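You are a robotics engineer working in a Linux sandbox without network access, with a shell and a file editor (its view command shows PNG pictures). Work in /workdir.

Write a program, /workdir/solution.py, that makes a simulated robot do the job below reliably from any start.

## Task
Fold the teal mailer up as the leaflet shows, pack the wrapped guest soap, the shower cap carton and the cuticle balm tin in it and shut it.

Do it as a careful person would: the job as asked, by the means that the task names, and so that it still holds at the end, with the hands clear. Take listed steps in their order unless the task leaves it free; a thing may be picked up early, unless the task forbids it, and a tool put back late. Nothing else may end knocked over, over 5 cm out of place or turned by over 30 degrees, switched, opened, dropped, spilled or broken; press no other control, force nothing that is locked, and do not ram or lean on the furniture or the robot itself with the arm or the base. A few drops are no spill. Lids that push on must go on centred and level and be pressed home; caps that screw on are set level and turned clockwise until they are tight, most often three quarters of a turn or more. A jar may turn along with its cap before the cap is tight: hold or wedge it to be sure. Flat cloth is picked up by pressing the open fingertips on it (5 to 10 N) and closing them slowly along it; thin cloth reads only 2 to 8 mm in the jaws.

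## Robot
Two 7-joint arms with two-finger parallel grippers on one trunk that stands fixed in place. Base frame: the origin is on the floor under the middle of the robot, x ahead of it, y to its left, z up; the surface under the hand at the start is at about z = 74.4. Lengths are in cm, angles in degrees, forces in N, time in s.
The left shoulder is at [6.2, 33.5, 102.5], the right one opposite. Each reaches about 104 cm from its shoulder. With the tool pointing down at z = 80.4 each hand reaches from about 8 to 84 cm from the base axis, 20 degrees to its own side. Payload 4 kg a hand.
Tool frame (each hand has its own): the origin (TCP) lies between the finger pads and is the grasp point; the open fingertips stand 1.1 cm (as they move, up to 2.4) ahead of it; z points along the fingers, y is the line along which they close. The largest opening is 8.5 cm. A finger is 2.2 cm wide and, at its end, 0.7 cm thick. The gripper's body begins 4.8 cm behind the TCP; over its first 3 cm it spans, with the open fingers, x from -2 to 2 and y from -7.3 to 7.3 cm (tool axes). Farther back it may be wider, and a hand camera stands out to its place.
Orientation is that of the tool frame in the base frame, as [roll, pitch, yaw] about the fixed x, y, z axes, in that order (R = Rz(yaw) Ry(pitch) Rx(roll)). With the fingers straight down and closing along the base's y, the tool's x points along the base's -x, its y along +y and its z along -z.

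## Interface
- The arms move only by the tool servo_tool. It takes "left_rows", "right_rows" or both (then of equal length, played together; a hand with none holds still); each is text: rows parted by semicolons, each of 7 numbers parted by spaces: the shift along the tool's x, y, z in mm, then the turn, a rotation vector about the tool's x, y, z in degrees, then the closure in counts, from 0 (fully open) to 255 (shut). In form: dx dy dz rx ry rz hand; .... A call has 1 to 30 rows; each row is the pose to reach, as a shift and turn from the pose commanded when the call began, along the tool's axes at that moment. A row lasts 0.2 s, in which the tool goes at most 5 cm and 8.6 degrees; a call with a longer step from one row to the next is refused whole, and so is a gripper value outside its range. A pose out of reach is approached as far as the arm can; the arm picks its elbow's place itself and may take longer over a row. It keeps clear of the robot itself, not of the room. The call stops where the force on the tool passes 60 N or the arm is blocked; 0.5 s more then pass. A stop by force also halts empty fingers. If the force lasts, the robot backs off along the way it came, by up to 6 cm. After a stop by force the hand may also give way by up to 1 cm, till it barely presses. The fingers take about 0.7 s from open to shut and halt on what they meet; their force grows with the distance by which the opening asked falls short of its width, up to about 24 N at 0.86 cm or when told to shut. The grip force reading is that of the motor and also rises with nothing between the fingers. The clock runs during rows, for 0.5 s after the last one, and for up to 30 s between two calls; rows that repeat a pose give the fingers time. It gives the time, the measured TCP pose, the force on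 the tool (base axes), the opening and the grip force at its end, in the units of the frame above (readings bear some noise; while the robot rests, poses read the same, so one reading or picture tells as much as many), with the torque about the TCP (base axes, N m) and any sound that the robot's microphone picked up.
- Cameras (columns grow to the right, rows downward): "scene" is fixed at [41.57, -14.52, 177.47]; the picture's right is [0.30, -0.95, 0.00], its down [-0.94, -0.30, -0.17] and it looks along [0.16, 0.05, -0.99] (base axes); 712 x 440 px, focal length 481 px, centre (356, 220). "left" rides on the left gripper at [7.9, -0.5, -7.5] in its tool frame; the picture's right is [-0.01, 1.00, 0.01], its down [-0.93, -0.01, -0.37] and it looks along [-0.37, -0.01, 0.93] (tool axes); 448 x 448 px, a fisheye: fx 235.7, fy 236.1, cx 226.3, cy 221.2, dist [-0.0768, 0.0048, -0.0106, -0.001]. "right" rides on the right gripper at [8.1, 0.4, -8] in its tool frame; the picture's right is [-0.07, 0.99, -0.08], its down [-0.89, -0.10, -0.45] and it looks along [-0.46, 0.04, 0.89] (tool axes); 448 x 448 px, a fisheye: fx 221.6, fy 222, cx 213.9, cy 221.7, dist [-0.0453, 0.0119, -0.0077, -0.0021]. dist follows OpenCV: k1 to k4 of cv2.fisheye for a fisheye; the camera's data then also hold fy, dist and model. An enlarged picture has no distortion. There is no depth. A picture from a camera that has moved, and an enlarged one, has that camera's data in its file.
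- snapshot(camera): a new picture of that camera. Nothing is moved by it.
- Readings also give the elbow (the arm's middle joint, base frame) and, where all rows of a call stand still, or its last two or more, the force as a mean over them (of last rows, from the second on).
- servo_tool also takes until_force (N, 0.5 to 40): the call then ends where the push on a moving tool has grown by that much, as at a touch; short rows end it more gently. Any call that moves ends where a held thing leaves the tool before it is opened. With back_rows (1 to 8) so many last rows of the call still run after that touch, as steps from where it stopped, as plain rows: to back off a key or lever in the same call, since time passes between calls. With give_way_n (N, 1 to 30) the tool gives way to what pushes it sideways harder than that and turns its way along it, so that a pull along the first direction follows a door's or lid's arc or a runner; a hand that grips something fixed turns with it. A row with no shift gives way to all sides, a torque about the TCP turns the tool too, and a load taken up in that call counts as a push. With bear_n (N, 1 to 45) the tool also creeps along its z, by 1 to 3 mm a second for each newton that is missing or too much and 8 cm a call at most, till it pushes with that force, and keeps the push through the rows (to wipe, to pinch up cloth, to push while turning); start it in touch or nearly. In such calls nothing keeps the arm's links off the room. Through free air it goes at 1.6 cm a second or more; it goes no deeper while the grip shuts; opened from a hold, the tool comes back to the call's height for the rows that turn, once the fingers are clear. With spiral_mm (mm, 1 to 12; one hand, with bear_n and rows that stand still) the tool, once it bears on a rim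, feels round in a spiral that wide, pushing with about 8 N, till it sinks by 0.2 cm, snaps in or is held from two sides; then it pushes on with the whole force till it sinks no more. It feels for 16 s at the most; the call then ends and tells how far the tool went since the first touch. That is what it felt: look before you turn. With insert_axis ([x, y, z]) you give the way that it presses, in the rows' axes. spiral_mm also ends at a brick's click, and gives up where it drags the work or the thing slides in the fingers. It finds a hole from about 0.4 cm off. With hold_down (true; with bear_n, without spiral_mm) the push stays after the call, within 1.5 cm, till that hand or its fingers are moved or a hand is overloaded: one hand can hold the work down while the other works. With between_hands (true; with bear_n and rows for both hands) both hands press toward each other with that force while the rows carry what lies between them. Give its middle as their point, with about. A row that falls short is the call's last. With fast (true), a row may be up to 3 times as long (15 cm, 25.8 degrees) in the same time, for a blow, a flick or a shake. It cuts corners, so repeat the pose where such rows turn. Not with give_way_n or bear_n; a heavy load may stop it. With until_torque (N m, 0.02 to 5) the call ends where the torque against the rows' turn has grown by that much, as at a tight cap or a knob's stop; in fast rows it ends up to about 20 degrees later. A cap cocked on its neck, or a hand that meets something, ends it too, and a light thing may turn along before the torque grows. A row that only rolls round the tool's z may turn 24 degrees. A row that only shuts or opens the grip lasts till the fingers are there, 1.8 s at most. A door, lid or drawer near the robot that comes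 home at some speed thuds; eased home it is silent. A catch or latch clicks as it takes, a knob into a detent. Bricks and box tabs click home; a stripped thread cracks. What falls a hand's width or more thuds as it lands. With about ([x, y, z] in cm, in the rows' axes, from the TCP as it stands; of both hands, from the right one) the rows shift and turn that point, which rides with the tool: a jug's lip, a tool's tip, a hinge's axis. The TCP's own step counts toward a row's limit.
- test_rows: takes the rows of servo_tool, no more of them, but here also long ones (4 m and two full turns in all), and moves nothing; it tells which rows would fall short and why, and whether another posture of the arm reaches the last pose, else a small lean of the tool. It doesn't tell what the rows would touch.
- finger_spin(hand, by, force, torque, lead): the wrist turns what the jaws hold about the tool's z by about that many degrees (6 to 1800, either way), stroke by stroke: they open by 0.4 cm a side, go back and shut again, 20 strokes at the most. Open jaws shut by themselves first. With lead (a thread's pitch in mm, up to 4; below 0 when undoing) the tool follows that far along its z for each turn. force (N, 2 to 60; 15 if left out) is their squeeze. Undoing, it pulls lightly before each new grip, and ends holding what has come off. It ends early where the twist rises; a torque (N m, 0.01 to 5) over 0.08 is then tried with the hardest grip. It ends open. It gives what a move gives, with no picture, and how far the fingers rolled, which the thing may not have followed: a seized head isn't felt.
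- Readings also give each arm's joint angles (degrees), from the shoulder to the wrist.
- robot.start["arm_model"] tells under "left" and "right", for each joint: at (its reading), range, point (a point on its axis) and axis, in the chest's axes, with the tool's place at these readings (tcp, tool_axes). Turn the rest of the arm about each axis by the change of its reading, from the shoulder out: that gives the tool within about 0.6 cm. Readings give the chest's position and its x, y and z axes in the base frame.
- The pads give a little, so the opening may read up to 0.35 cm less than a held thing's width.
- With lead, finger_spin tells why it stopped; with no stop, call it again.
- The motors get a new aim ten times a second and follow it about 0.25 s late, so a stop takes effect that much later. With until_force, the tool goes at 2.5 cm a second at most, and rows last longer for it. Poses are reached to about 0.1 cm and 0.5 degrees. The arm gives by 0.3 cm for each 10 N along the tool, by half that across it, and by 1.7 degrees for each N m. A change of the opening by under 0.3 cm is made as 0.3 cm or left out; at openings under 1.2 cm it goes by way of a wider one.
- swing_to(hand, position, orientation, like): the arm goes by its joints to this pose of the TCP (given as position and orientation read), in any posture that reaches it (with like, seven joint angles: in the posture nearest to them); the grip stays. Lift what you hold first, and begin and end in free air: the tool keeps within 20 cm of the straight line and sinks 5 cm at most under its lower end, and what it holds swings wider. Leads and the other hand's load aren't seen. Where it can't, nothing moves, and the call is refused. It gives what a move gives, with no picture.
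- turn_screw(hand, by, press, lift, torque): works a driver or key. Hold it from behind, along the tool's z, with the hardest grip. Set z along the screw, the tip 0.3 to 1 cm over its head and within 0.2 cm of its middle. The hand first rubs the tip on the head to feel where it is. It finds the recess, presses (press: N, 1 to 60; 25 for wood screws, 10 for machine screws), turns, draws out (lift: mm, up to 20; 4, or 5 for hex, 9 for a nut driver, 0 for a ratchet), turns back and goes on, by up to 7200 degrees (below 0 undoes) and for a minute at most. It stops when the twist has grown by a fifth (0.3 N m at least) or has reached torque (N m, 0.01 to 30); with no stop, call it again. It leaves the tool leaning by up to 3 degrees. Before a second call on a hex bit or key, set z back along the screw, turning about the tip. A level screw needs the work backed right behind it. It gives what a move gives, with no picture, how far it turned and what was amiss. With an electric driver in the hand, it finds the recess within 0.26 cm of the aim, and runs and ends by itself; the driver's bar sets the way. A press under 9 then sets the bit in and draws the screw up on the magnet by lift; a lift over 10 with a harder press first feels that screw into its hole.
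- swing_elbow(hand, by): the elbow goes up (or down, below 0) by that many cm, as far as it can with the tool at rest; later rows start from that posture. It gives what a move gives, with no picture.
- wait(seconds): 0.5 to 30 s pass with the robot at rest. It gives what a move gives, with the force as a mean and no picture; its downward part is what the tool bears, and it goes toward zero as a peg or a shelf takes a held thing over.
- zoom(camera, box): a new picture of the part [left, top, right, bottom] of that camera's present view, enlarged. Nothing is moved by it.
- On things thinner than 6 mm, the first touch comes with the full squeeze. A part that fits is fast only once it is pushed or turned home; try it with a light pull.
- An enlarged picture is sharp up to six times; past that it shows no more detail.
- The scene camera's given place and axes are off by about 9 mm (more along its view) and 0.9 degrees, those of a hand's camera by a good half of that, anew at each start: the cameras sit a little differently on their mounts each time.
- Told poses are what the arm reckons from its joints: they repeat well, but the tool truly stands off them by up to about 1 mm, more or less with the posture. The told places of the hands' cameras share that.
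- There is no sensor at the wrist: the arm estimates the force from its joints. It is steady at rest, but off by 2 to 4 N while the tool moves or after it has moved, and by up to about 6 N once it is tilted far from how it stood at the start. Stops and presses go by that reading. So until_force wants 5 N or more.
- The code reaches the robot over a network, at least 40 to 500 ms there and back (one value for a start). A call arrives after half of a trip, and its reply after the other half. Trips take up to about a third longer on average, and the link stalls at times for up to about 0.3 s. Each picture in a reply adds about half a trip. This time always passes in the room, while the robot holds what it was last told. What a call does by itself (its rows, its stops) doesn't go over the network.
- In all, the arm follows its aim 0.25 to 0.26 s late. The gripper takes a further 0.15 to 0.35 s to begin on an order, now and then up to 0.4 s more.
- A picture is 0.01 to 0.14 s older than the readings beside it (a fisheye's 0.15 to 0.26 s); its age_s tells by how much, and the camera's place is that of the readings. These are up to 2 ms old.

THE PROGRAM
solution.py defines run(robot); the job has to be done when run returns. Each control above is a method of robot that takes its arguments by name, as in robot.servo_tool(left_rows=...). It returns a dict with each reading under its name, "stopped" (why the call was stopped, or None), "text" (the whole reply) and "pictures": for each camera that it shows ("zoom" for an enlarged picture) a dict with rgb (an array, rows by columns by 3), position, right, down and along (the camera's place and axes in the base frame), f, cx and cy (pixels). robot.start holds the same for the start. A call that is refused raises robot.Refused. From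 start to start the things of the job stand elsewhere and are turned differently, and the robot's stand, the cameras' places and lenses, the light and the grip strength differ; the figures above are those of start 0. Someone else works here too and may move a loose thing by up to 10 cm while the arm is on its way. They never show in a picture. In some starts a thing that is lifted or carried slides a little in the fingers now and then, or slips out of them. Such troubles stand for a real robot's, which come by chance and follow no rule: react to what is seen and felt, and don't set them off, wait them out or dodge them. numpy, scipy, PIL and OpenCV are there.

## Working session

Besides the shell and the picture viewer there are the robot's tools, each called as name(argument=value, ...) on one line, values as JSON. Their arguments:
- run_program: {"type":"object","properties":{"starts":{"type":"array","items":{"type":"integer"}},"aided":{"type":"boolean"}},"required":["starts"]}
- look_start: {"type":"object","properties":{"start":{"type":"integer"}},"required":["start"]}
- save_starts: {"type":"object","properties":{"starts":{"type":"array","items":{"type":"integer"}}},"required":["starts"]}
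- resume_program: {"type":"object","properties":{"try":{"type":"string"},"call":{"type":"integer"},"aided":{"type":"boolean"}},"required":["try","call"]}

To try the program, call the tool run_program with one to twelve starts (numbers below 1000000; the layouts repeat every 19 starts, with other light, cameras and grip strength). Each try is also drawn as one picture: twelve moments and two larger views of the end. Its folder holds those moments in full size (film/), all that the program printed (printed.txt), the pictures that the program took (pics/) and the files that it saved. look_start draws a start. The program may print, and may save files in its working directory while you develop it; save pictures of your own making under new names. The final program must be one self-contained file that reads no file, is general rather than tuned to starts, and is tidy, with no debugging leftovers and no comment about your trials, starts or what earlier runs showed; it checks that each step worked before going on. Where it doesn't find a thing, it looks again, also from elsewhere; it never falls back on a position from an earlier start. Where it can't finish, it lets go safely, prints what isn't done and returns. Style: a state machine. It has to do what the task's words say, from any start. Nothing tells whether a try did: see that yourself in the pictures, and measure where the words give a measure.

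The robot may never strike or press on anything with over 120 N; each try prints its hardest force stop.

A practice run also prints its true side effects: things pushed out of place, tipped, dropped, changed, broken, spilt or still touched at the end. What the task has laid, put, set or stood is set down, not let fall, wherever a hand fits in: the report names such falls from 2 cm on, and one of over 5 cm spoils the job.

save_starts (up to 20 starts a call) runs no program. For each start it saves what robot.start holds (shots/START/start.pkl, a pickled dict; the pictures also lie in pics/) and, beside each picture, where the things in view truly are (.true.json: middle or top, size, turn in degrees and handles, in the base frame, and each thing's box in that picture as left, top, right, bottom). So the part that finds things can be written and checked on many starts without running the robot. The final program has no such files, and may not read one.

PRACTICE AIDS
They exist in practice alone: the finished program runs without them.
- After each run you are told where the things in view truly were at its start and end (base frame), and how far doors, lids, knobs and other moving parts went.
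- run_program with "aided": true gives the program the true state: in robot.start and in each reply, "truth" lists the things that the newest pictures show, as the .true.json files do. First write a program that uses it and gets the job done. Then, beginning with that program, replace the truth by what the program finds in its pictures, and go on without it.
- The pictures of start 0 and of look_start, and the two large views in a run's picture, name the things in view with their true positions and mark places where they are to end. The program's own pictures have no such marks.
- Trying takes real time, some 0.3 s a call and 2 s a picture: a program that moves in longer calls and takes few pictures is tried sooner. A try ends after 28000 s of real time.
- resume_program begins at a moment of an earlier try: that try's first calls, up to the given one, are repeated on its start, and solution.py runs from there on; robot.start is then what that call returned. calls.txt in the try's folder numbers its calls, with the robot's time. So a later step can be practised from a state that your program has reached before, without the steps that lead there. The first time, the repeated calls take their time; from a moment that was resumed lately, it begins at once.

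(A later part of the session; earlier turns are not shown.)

```bash
cd /workdir && ls -la . src dev && cat src/10_core.py src/20_mailer.py
```

```text
.:
total 56
drwxr-xr-x  8 agent agent  4096 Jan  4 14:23 .
drwxr-xr-x 22 root  root   4096 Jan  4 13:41 ..
drwxr-xr-x  2 agent agent  4096 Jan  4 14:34 dev
drwxr-xr-x  2 agent agent  4096 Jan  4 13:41 pics
drwxr-xr-x 24 agent agent  4096 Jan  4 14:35 runs
drwxr-xr-x 21 agent agent  4096 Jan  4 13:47 shots
-rw-r--r--  1 agent agent 21286 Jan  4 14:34 solution.py
drwxr-xr-x  2 agent agent  4096 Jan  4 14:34 src
drwxr-xr-x  3 agent agent  4096 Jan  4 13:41 start0

dev:
total 11036
drwxr-xr-x 2 agent agent    4096 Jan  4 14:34 .
drwxr-xr-x 8 agent agent    4096 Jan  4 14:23 ..
-rwxr-xr-x 1 agent agent     231 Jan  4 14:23 B
-rwxr-xr-x 1 agent agent      69 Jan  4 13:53 L
-rwxr-xr-x 1 agent agent    1122 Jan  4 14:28 M
-rwxr-xr-x 1 agent agent     755 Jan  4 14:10 P
-rw-r--r-- 1 agent agent 2560051 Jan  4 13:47 all0.png
-rw-r--r-- 1 agent agent 2224232 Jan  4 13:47 all1.png
-rw-r--r-- 1 agent agent    3445 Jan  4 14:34 debug.py
-rw-r--r-- 1 agent agent     397 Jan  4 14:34 e1.py
-rw-r--r-- 1 agent agent    1363 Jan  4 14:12 e_side.py
-rw-r--r-- 1 agent agent     958 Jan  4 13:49 geo.py
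-rw-r--r-- 1 agent agent 2456006 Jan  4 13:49 lay.png
-rw-r--r-- 1 agent agent 2882516 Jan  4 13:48 leaf.png
-rw-r--r-- 1 agent agent    4554 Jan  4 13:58 lib0.py
-rw-r--r-- 1 agent agent   15073 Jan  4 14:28 mock.py
-rw-r--r-- 1 agent agent  986912 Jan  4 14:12 ortho.png
-rw-r--r-- 1 agent agent    1667 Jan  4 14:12 outline.py
-rw-r--r-- 1 agent agent  110281 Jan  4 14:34 v.png

src:
total 36
drwxr-xr-x 2 agent agent  4096 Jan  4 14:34 .
drwxr-xr-x 8 agent agent  4096 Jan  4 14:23 ..
-rw-r--r-- 1 agent agent 10358 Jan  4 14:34 10_core.py
-rw-r--r-- 1 agent agent    38 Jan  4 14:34 20_mailer.py
-rw-r--r-- 1 agent agent  2368 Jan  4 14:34 40_slide.py
-rw-r--r-- 1 agent agent  4680 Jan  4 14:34 50_walls.py
import math
import re

import cv2
import numpy as np
from scipy.ndimage import map_coordinates
from scipy.optimize import least_squares
from scipy.spatial.transform import Rotation

# ------------------------------------------------------------------ geometry

X, Y, Z = np.eye(3)
HANDS = ('left', 'right')
OTHER = {'left': 'right', 'right': 'left'}
OUTWARD = {'left': 1, 'right': -1}
FINGER_WIDTH, FINGER_THICKNESS, WIDE_OPEN = 2.2, 0.65, 8.5


class Setback(Exception):
    """A step did not have the effect that it should have had."""


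def vec(*values):
    return np.array(values, float)


def norm(v):
    return float(np.linalg.norm(v))


def unit(v):
    return np.asarray(v, float) / norm(v)


def sin(degrees):
    return math.sin(math.radians(degrees))


def cos(degrees):
    return math.cos(math.radians(degrees))


def compass(degrees):
    return vec(cos(degrees), sin(degrees), 0)


def bearing(v):
    return math.degrees(math.atan2(v[1], v[0]))


def wrap(degrees, middle=0.0, period=360.0):
    return (degrees - middle + period / 2) % period - period / 2 + middle


def rotation(rotvec):
    return cv2.Rodrigues(np.radians(np.asarray(rotvec, float)))[0]


def rotvec_of(matrix):
    return Rotation.from_matrix(matrix).as_rotvec(degrees=True)


def attitude(heading, lean=0.0, toward=0.0):
    """Fingers down with the camera at `heading`, then the wrist leant over `toward` a bearing."""
    x = compass(heading)
    return rotation(compass(toward + 90) * lean) @ np.column_stack([x, np.cross(-Z, x), -Z])


def tip_ahead(width):
    """How far the fingertips stand ahead of the TCP at this opening."""
    return math.sqrt(5.75 ** 2 - (width / 2 - 0.57) ** 2) - 3.3


class Pose:
    """A hand: the point midway between its fingertips, its axes and its opening."""

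    def __init__(self, tip, axes, width=0.0):
        self.tip, self.axes, self.width = np.asarray(tip, float), axes, width

    @property
    def tcp(self):
        return self.tip - self.axes[:, 2] * tip_ahead(self.width)

    def shifted(self, by):
        return Pose(self.tip + by, self.axes, self.width)

    def raised(self, by):
        return self.shifted(Z * by)

    def backed(self, by):
        return self.shifted(-self.axes[:, 2] * by)

    def opened(self, width):
        return Pose(self.tip, self.axes, width)

    def with_tcp_kept(self, width):
        return Pose(self.tcp + self.axes[:, 2] * tip_ahead(width), self.axes, width)

    def turned(self, rotvec, about):
        turn = rotation(rotvec)
        return Pose(about + turn @ (self.tip - about), turn @ self.axes, self.width)

    def resting(self, normal):
        """Moved along `normal` till the fingertips just touch the plane through the tip."""
        x, y, _ = np.abs(normal @ self.axes)
        return self.shifted(normal * (x * FINGER_WIDTH / 2 + y * (self.width / 2 + 0.5)))

    def tilt_and_heading(self, hand):
        """The heading is counted the way round that the hand's last joint can go."""
        up = -self.axes[:, 2]
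        tilt = compass(bearing(up) + 90) * math.degrees(math.acos(np.clip(up[2], -1, 1)))
        return tilt, wrap(bearing(rotation(-tilt) @ self.axes[:, 0]), -45 * OUTWARD[hand])


def between(hand, a, b, part):
    (tilt_a, heading_a), (tilt_b, heading_b) = a.tilt_and_heading(hand), b.tilt_and_heading(hand)
    axes = rotation(tilt_a + (tilt_b - tilt_a) * part) @ attitude(heading_a + (heading_b - heading_a) * part)
    return Pose(a.tip + (b.tip - a.tip) * part, axes, a.width + (b.width - a.width) * part)


class Frame:
    """A level frame on the table. With side -1 it is mirrored, so one motion serves either side."""

    def __init__(self, origin, yaw, side=1):
        self.origin, self.yaw, self.side = np.asarray(origin, float), yaw, side
        self.axes = rotation(Z * yaw) * vec(side, 1, 1)

    def mirrored(self, side):
        return Frame(self.origin, self.yaw, side)

    def point(self, *local):
        return self.origin + self.axes @ vec(*local)

    def direction(self, *local):
        return self.axes @ vec(*local)

    def local(self, point):
        return (np.asarray(point, float) - self.origin) @ self.axes

    def pose(self, tip, heading, lean=0.0, toward=0.0, width=0.0):
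        heading, toward = (bearing(self.axes @ compass(a)) for a in (heading, toward))
        return Pose(self.point(*tip), attitude(heading, lean, toward), width)


# ---------------------------------------------------------------------- arms

class Arms:
    """Moves the two hands along lists of poses and keeps their latest readings."""

    ROWS_PER_CALL = 30
    COMPLIANCE = vec(0.04, 0.04, 0.055)
    POSTURE = [-20, 20, -30, 90, 10, 70, 30]

    def __init__(self, robot):
        self.robot, self.reading = robot, robot.start
        self.aim = {hand: self.measured(hand) for hand in HANDS}
        self.preload = {}
        self.heard = ''

    def measured(self, hand):
        axes = Rotation.from_euler('xyz', self.reading[hand + '_orientation'], degrees=True).as_matrix()
        width = self.width(hand)
        return Pose(self.reading[hand + '_position'] + axes[:, 2] * tip_ahead(width), axes, width)

    def width(self, hand):
        return float(np.clip(self.reading[hand + '_gripper_width'], 0, WIDE_OPEN))

    def force(self, hand):
        return vec(*self.reading[hand + '_ft_force'])

    def move(self, hand, *poses, **options):
        return self.together({hand: list(poses)}, **options)

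    def together(self, paths, step=4.5, turn=8.0, carrying=False, **options):
        """Plays the paths in step. Tells whether an asked-for touch ended them."""
        rows = self._rows({hand: paths.get(hand) or [self.aim[hand]] for hand in HANDS}, step, turn)
        moving = list(paths)
        while rows['left']:
            done = min(len(rows['left']), self.ROWS_PER_CALL)
            texts = {hand + '_rows': self._text(hand, rows[hand][:done]) for hand in moving}
            self.reading = self.robot.servo_tool(**texts, **options)
            dbg_reply(self.reading)  #D
            text, stopped = self.reading['text'], self.reading['stopped']
            self.heard += text
            for hand in HANDS:
                self.aim[hand] = rows[hand][done - 1]
                if stopped or hand + ' hand out of reach' in text:
                    self.aim[hand] = self.measured(hand).with_tcp_kept(self.aim[hand].width)
            if stopped and 'left the tool' in stopped:
                if carrying:
                    raise Setback('what the hand held has slipped out')
                row = re.search(r'row (\d+)', stopped)
                done, moving = max(1, min(int(row.group(1)) if row else done, done - 1)), HANDS
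            elif stopped and 'until_force' in options:
                return True
            elif stopped:
                raise Setback('an arm was stopped: %s' % stopped)
            elif any(norm(self.aim[hand].tip - rows[hand][done - 1].tip) > 1.5 for hand in HANDS):
                raise Setback('a pose is out of reach')
            rows = {hand: poses[done:] for hand, poses in rows.items()}
        return False

    def _rows(self, paths, step, turn):
        rows = {hand: [self.aim[hand]] for hand in paths}
        for index in range(max(map(len, paths.values()))):
            legs = {hand: (rows[hand][-1], path[min(index, len(path) - 1)]) for hand, path in paths.items()}
            count = 1
            for hand, (a, b) in legs.items():
                probes = [between(hand, a, b, part) for part in np.linspace(0, 1, 5)]
                for p, q in zip(probes, probes[1:]):
                    need = max(norm(q.tcp - p.tcp) / step, norm(rotvec_of(p.axes.T @ q.axes)) / turn)
                    count = max(count, math.ceil(4 * need))
            for hand, (a, b) in legs.items():
                rows[hand] += [between(hand, a, b, (k + 1) / count) for k in range(count)]
        return {hand: poses[1:] for hand, poses in rows.items()}

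    def _text(self, hand, poses):
        start = self.aim[hand]
        return ';'.join('%.2f %.2f %.2f %.3f %.3f %.3f %d' % (
            *(pose.tcp - start.tcp) @ start.axes * 10, *rotvec_of(start.axes.T @ pose.axes),
            round(255 * (1 - pose.width / WIDE_OPEN))) for pose in poses)

    def swing(self, hand, pose):
        """Goes by the joints into the posture that all other motions start from."""
        orientation = Rotation.from_matrix(pose.axes).as_euler('xyz', degrees=True)
        pose = pose.opened(self.aim[hand].width)
        self.reading = self.robot.swing_to(hand=hand, position=pose.tcp.tolist(),
                                           orientation=orientation.tolist(), like=self.POSTURE)
        dbg_reply(self.reading)  #D
        self.aim[hand] = self.measured(hand).opened(pose.width)

    def press(self, paths, force):
        """Sets the fingertips down at the end of each path and keeps them pushing straight down."""
        self.together({hand: path[:-1] + [path[-1].raised(h) for h in (2, 0.7, 0.5)] for hand, path in paths.items()})
        self.settle({hand: path[-1] for hand, path in paths.items()}, force)

    def settle(self, spots, force):
        """From just above its spot, each hand bears down with that force and without a sideways push."""
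        unloaded = {hand: self.force(hand) for hand in spots}
        self.together({hand: [spot.raised(-0.035 * force)] for hand, spot in spots.items()}, step=0.5)
        for _ in range(6):
            excess = {hand: self.force(hand) - unloaded[hand] - Z * force for hand in spots}
            if all(abs(e[2]) < 0.25 * force and norm(e[:2]) < 0.1 * force + 1 for e in excess.values()):
                break
            self.together({hand: [self.aim[hand].shifted(np.clip(e * self.COMPLIANCE, -0.8, 0.8))]
                           for hand, e in excess.items()}, step=0.5)
        for hand, spot in spots.items():
            self.preload[hand] = self.aim[hand].tip - self.measured(hand).tip
            if (self.force(hand) - unloaded[hand])[2] < 0.4 * force:
                raise Setback('the fingertips found nothing to press on')

    def letting_go(self, hand, lift=2.0):
        """The poses by which a pressing hand leaves its place without dragging it."""
        pose = self.aim[hand].shifted(-self.preload.pop(hand, 0))
        return [pose.raised(0.1), pose.raised(0.5), pose.raised(lift)]


CARD = 0.2
SLIDE_GAIN = (1.04, 1.1)
```

```bash
cd /workdir && cat src/40_slide.py src/50_walls.py dev/debug.py dev/e1.py dev/B dev/M dev/L dev/P
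```

```text
# ------------------------------------------------------------------- sliding

def edge_place(table):
    """Where the front wall's end hangs over the table's edge, and the hand that lifts it there."""
    lifter = 'left' if table.yaw < 0 else 'right'
    side = OUTWARD[lifter]
    across = np.interp(table.origin[0], (32, 44), (13, 4))
    return Frame(table.point(8, -side * across, 0), table.yaw - 90 - 45 * side), lifter


def work_place(table, yaw, across=0.0):
    return Frame(vec(max(table.origin[0] + 12.5, 47), across, table.origin[2]), yaw)


def slide(arms, table, box, goal, pressable):
    """Slides the blank toward the goal with a fingertip of each hand, as far as one hold allows."""
    pivot = box.point(0, 4, 0)
    shift, twist = (goal.point(0, 4, 0) - pivot) * SLIDE_GAIN[0], wrap(goal.yaw - box.yaw) * SLIDE_GAIN[1]
    early, late = np.clip(np.linspace(0, 1.6, 9), 0, 1), np.clip(np.linspace(-0.3, 1, 9), 0, 1)
    shifts, twists = (late, early) if shift @ table.axes[:, 0] > 0 else (early, late)
    for most in (110, 80, 50, 25, 0):
        turn = float(np.clip(twist, -most, most))
        tracks = [np.array([pivot + shift * s + rotation(Z * turn * t) @ (box.point(u, v, CARD) - pivot)
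                            for s, t in zip(shifts, twists)]) for u, v in pressable]
        tracks = [t for t in tracks if table.local(t)[:, 0].min() > 3 and 32 < t[:, 0].min() and t[:, 0].max() < 69]
        pairs = [(a, b) for a in tracks for b in tracks if norm(a[0] - b[0]) > 19 and (a - b)[:, 1].min() > 10
                 and all(norm(p[:2] - (6, 33.5 * s)) < 69 for t, s in ((a, 1), (b, -1)) for p in t)]
        if pairs:
            break
    else:
        raise Setback('the blank offers no hold to slide it by')
    pair = max(pairs, key=lambda p: min((p[0] - p[1])[:, 1].min(), 24) - 0.2 * norm((p[0][0] + p[1][0]) / 2 - pivot))
    paths = {hand: [Pose(p, attitude(-25 * OUTWARD[hand] + turn * (t - 0.5))) for p, t in zip(track, twists)]
             for hand, track in zip(HANDS, pair)}
    arms.press({hand: [path[0].raised(9), path[0]] for hand, path in paths.items()}, 8)
    arms.together({hand: [pose.shifted(arms.aim[hand].tip - path[0].tip) for pose in path[1:]]
                   for hand, path in paths.items()}, step=2.5)
    arms.together({hand: arms.letting_go(hand, 10) for hand in HANDS})
    dbg(JOB, 'slid', goal)  #D


# ------------------------------------------------------------------- folding

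def sweep(frame, hinge, flat, radius, angles, *posture):
    """Fingertip poses that push a panel up round its crease; `flat` is the way it lies unfolded."""
    return [frame.pose(vec(*hinge) + radius * (flat * cos(a) + Z * sin(a)), *posture)
            .resting(frame.direction(*(flat * sin(a) - Z * cos(a)))) for a in angles]


def lift_front_wall(arms, box, lifter):
    """From below, where the wall's end hangs over the table's edge."""
    holder, frame = OTHER[lifter], box.mirrored(OUTWARD[lifter])
    posture = (55, 48, -125)
    arms.together({lifter: [frame.pose((5, -11, 4), 90, 20, -140)], holder: [frame.pose((1, 3, 4), 90, 25, 90, 7)]})
    arms.press({holder: [frame.pose((1, 3, CARD), 90, 25, 90, 7).resting(Z)]}, 22)
    arms.move(lifter, *[frame.pose(tip, *posture) for tip in ((6.5, -13, 1.0), (6.5, -13, 0.5))])
    dbg(JOB, 'over', frame, joints=True)  #D
    if arms.move(lifter, frame.pose((6.5, -13, -1.9), *posture), until_force=9):
        raise Setback('the table reaches farther out than it looked')
    under = [frame.pose((7.2, -5.4 - 5.8 * cos(a), 5.8 * sin(a) - 1.9), *posture) for a in (0, 0, 15, 30)]
    arms.move(lifter, *under, *sweep(frame, (7.2, -5.6, 0.1), -Y, 4.3, range(45, 106, 15), *posture), step=1)
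    dbg(JOB, 'up', frame, joints=True)  #D
    arms.move(lifter, *sweep(frame, (7.2, -5.6, 0.1), -Y, 4.3, (85, 65, 45), *posture),
              frame.pose((7, -12, 3), 75, 30, -135), frame.pose((6, -12, 9), 110))
    arms.move(holder, *arms.letting_go(holder, 8))
    dbg(JOB, 'free', frame)  #D


def crease_front_wall(arms, box, pusher):
    """Far past upright, so that it springs back to nearly upright. The other hand stays pressing."""
    holder, frame = OTHER[pusher], box.mirrored(OUTWARD[pusher])
    posture, hinge = (90, 50, -90), (2.4, -5.6, 0.2)
    arms.together({pusher: [frame.pose((2.4, -14, 7), *posture)], holder: [frame.pose((1, 3.5, 7), 90, 25, 90, 7)]})
    arms.press({holder: [frame.pose((1, 3.5, CARD), 90, 25, 90, 7).resting(Z)]}, 26)
    arms.move(pusher, frame.pose((2.4, -13, 1.5), *posture), *sweep(frame, hinge, -Y, 4.3, range(34, 155, 15), *posture), step=2)
    dbg(JOB, 'front over', frame)  #D
    arms.move(pusher, *sweep(frame, hinge, -Y, 4.3, range(130, 49, -20), *posture), frame.pose((2, -12, 6), *posture))
    dbg(JOB, 'free', frame)  #D


def pinch_front_wall(arms, frame, hand, along, heading, wall_angle, lean=0):
    """Takes the front wall by its faces and gives the pose that holds it."""
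    def pose(height, width):
        upright = frame.pose((along, -5.6, height), heading, lean, heading + 180, width)
        return upright.turned(frame.direction(1, 0, 0) * frame.side * (90 - wall_angle), frame.point(0, -5.6, 0.1))

    arms.move(hand, pose(9, 3.5), pose(7, 3.5), pose(2.6, 3.5), pose(2.6, 2), *[pose(2.6, 0)] * 4)
    return pose(2.6, 0)


def raise_back_wall(arms, box, front_hand, wall_angle):
    """One hand tips the blank up by its front wall so that the other can get under the lid."""
    back_hand, frame = OTHER[front_hand], box.mirrored(OUTWARD[front_hand])
    posture, hinge = (180, 58, 90), (0, 5.6, 0.2)
    grip = pinch_front_wall(arms, frame, front_hand, 0, 180, wall_angle)
    dbg(JOB, 'pinched', frame)  #D
    arms.move(back_hand, *arms.letting_go(back_hand, 4), frame.pose((0, 31, 4), *posture), frame.pose((0, 31, 1.5), *posture))

    def tipped(angle, lift):
        return grip.turned(box.axes[:, 0] * (wall_angle - angle), box.point(0, -5.6, 0)).raised(lift)

    arms.move(front_hand, tipped(65, 0.3), tipped(47, 0.5), tipped(28, 10))
    arms.move(back_hand, frame.pose((0, 10.8, 1.5), *posture))
    dbg(JOB, 'tipped', frame, pic=True)  #D
    leaning = tipped(45, 0)
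    arms.move(front_hand, tipped(28, 3), tipped(36, 0.7), leaning, leaning, *[leaning.opened(w) for w in (1, 2, 3, 3, 3)],
              leaning.opened(3).backed(5), step=2, turn=5)
    dbg(JOB, 'let go', frame, pic=True)  #D
    down = [frame.pose((0, -5.6 + 4.3 * cos(a), CARD + 4.3 * sin(a)), -90, 25, -90, 7).resting(Z) for a in (45, 35, 25, 15, 8, 0)]
    arms.move(front_hand, frame.pose((0, -7, 8.5), -110, 25, -90, 7), down[0].backed(3), down[0])
    arms.move(front_hand, *down[1:-1], step=0.5)
    arms.settle({front_hand: down[-1]}, 30)
    dbg(JOB, 'held', frame, pic=True)  #D
    arms.move(back_hand, *sweep(frame, hinge, Y, 4.3, range(45, 158, 16), *posture), step=1.3)
    dbg(JOB, 'back over', frame, pic=True)  #D
    arms.move(back_hand, *sweep(frame, hinge, Y, 4.3, range(130, 69, -20), *posture), frame.pose((0, 16, 4), *posture))
    dbg(JOB, 'free', frame, pic=True)  #D

import builtins
np.set_printoptions(precision=1,suppress=True,linewidth=200)
def log(*a):
    with open('log.txt','a') as f: builtins.print(*a,file=f)
TRUTH={}; FRESH=set()
def dbg_truth(r):
    for t in r.get('truth',[]):
        n=t['name'].replace('teal mailer ',''); TRUTH[n]=t; FRESH.add(n)
def dbg_reply(r):
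    FRESH.clear(); dbg_truth(r)
    for l in r['text'].split('\n'):
        if not l.startswith(('left_','right_','t:','chest','left joint','right joint','stops so')): log('  !',l[:230])
def true_frame(z=None):
    m=TRUTH['teal mailer']
    return Frame([*m['centre'][:2],m['foot_top_z'][0] if z is None else z],m['yaw'])
class Counted:
    def __init__(s,robot): s.r=robot; s.n=0; s.start=robot.start; s.Refused=robot.Refused
    def __getattr__(s,k):
        def f(**kw):
            s.n+=1; return getattr(s.r,k)(**kw)
        return f
def dbg(job,tag,frame=None,pic=False,joints=False):
    a=job.arms; F=frame or job.box
    if pic:
        c=job.robot.start['pictures'].get('scene') or SCENE
        d=job.box.point(0,2,4)-c['position']; k=c['f']/(d@c['along']); x,y=c['cx']+k*(d@c['right']),c['cy']+k*(d@c['down'])
        dbg_truth(job.robot.zoom(camera='scene',box=[int(max(0,x-28*k)),int(max(0,y-22*k)),int(min(711,x+28*k)),int(min(439,y+22*k))]))
    o='%s #%d t=%.0f'%(tag,job.robot.n,a.reading['t'])
    for h in HANDS: o+=' |%s%s F%s w%.1f'%(h[0],F.local(a.measured(h).tip),np.round(a.force(h)@F.axes).astype(int),a.width(h))+(str(np.round(a.reading[h+'_joint angles']).astype(int)) if joints else '')
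    m=TRUTH.get('teal mailer')
    if m: o+=' |M%s %.0f %s '%(F.local(m['centre']),wrap(m['yaw']-F.yaw),m['tilt'])+' '.join('%s=%.0f'%(''.join(x[0] for x in n.split()),t['now']) for n,t in sorted(TRUTH.items()) if 'now' in t and abs(t['now'])>.6 and n in FRESH)
    log(' '.join(o.split()))
SCENE=MOCK=None
class Dummy: pass
def begin(robot,T=74.8):
    global SCENE,JOB
    j=JOB=Dummy(); j.robot=Counted(robot); j.arms=Arms(j.robot); dbg_truth(robot.start)
    if 'scene' not in robot.start.get('pictures',{}):
        r=j.robot.snapshot(camera='scene'); SCENE=r['pictures']['scene']; dbg_truth(r); j.robot.start=dict(robot.start,pictures={})
    for h in HANDS:
        if j.arms.aim[h].width<.5: j.arms.aim[h]=j.arms.aim[h].with_tcp_kept(0)
    if MOCK: T=MOCK.T
    j.box=true_frame(T); return j,j.arms,j.box,T
def arc(F,hinge,out,radius,angles,*att):
    hinge,out=vec(*hinge),vec(*out)
    return [F.pose(hinge+radius*(out*cos(a)+Z*sin(a)),*att).resting(F.direction(*(out*sin(a)-Z*cos(a)))) for a in angles]
def slide0(j,F,G):
    A=j.arms; d=wrap(G.yaw-F.yaw)*(1.0 if MOCK else 1.22); c=F.point(0,4,.2)
    spots={h:Pose(c+compass(90-d/2)*10*OUTWARD[h],attitude(-30*OUTWARD[h]-d/2)) for h in HANDS}
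    A.press({h:[spots[h]] for h in HANDS},9)
    A.together({h:[spots[h].turned(Z*d*f,c).shifted((G.point(0,4,.2)-c)*f+A.aim[h].tip-spots[h].tip) for f in np.linspace(0,1,8)[1:]] for h in HANDS},step=2.5,turn=8); dbg(j,'slid',G)
    A.together({h:A.letting_go(h,3) for h in HANDS})
PRESS=[(u,v) for u in (-18,-13,-7,0,7,13,18) for v in (-2.5,2.5)]+[(u,v) for u in (-7,0,7) for v in (8.5,14,19,24)]
def goto(j,table,G,tol,atol):
    for _ in range(6):
        j.box=F=true_frame(table.origin[2])
        if norm(F.origin-G.origin)<tol and abs(wrap(F.yaw-G.yaw))<atol: return
        slide(j.arms,table,F,G,PRESS)
def true_table(T):
    e=MOCK.edge if MOCK else (34.2,-2.2)
    return Frame((e[0],0,T),e[1])
def run(robot):
    j,A,F,T=begin(robot); table=true_table(T); table=Frame(table.origin+X*.4,.01)
    for h in HANDS: A.swing(h,Pose((45,30*OUTWARD[h],T+25),attitude(-60*OUTWARD[h])))
    G,fr=edge_place(table); goto(j,table,G,1.5,6)
    lift_front_wall(A,j.box,fr)
    goto(j,table,work_place(table,-90-90*OUTWARD[fr],0),3,10)
    crease_front_wall(A,j.box,fr)
    raise_back_wall(A,j.box,fr,74)
#!/bin/bash
# build: B exp.py -> experiment build; B -> final build
cd /workdir
if [ -n "$1" ]; then cat src/*.py dev/debug.py dev/$1 > solution.py; else cat src/*.py | grep -v '#D$' > solution.py; fi
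python3 -c "import solution" 
#!/usr/bin/env python3
"""M exp.py [kwargs for Mock] : builds the experiment and runs it on the offline replica"""
import sys,glob,os,traceback; os.environ['OMP_NUM_THREADS']=os.environ['OPENBLAS_NUM_THREADS']='1'; sys.path.insert(0,'/workdir/dev')
import mock,numpy as np,cv2
src=''.join(open(f).read() for f in sorted(glob.glob('/workdir/src/*.py'))+['/workdir/dev/debug.py','/workdir/dev/'+sys.argv[1]])
fn='/tmp/built%d.py'%os.getpid(); open(fn,'w').write(src); G={}; exec(compile(src,fn,'exec'),G)
r=eval('mock.Mock(%s)'%(sys.argv[2] if len(sys.argv)>2 else '')); G['MOCK']=r
def log(*a):
    t=' '.join(map(str,a)); c='' if t.startswith('  !') else r.report()
    if r.quiet==2:
        if 'WARN' in c: print(t.split('#')[0],c[c.index('WARN'):])
    else: print((t.split('#')[0]+t[t.index('|M'):] if r.quiet and '|M' in t else t)+('  >> '+c if c else ''))
G['log']=log
try: G['run'](r)
except Exception: traceback.print_exc(limit=-3); print(r.report()); r.zoom()
if r.frames:
    f=r.frames[-12:]; f+=[f[0]*0]*(len(f)%2); cv2.imwrite('/workdir/dev/v.png',np.vstack([np.hstack(f[i:i+2]) for i in range(0,len(f),2)]))
#!/bin/bash
cd /workdir; date; cat $(ls -d runs/* | tail -1)/log.txt
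#!/usr/bin/env python3
import sys,glob,cv2,numpy as np
pat=sys.argv[1] if len(sys.argv)>1 else 'zoom'
run=sorted(glob.glob('/workdir/runs/'+(sys.argv[2] if len(sys.argv)>2 else '')+'*'))[-1]
f=sorted(glob.glob(run+'/pics/*'+pat+'*.png'))
if len(sys.argv)>3: f=eval('f['+sys.argv[3]+']')
print(f)
a=[cv2.imread(x) for x in f]; H=440
a=[cv2.resize(x,(x.shape[1]*H//x.shape[0],H)) for x in a]
for x,n in zip(a,f): cv2.putText(x,n.split('/')[-1],(3,15),0,.5,(0,0,255),1)
rows=[[]]
for x in a:
    if sum(y.shape[1] for y in rows[-1])+x.shape[1]>1440: rows.append([])
    rows[-1].append(x)
rows=[np.hstack(r) for r in rows]; W=max(r.shape[1] for r in rows)
cv2.imwrite('/workdir/dev/v.png',np.vstack([np.pad(r,((0,0),(0,W-r.shape[1]),(0,0))) for r in rows]))
```

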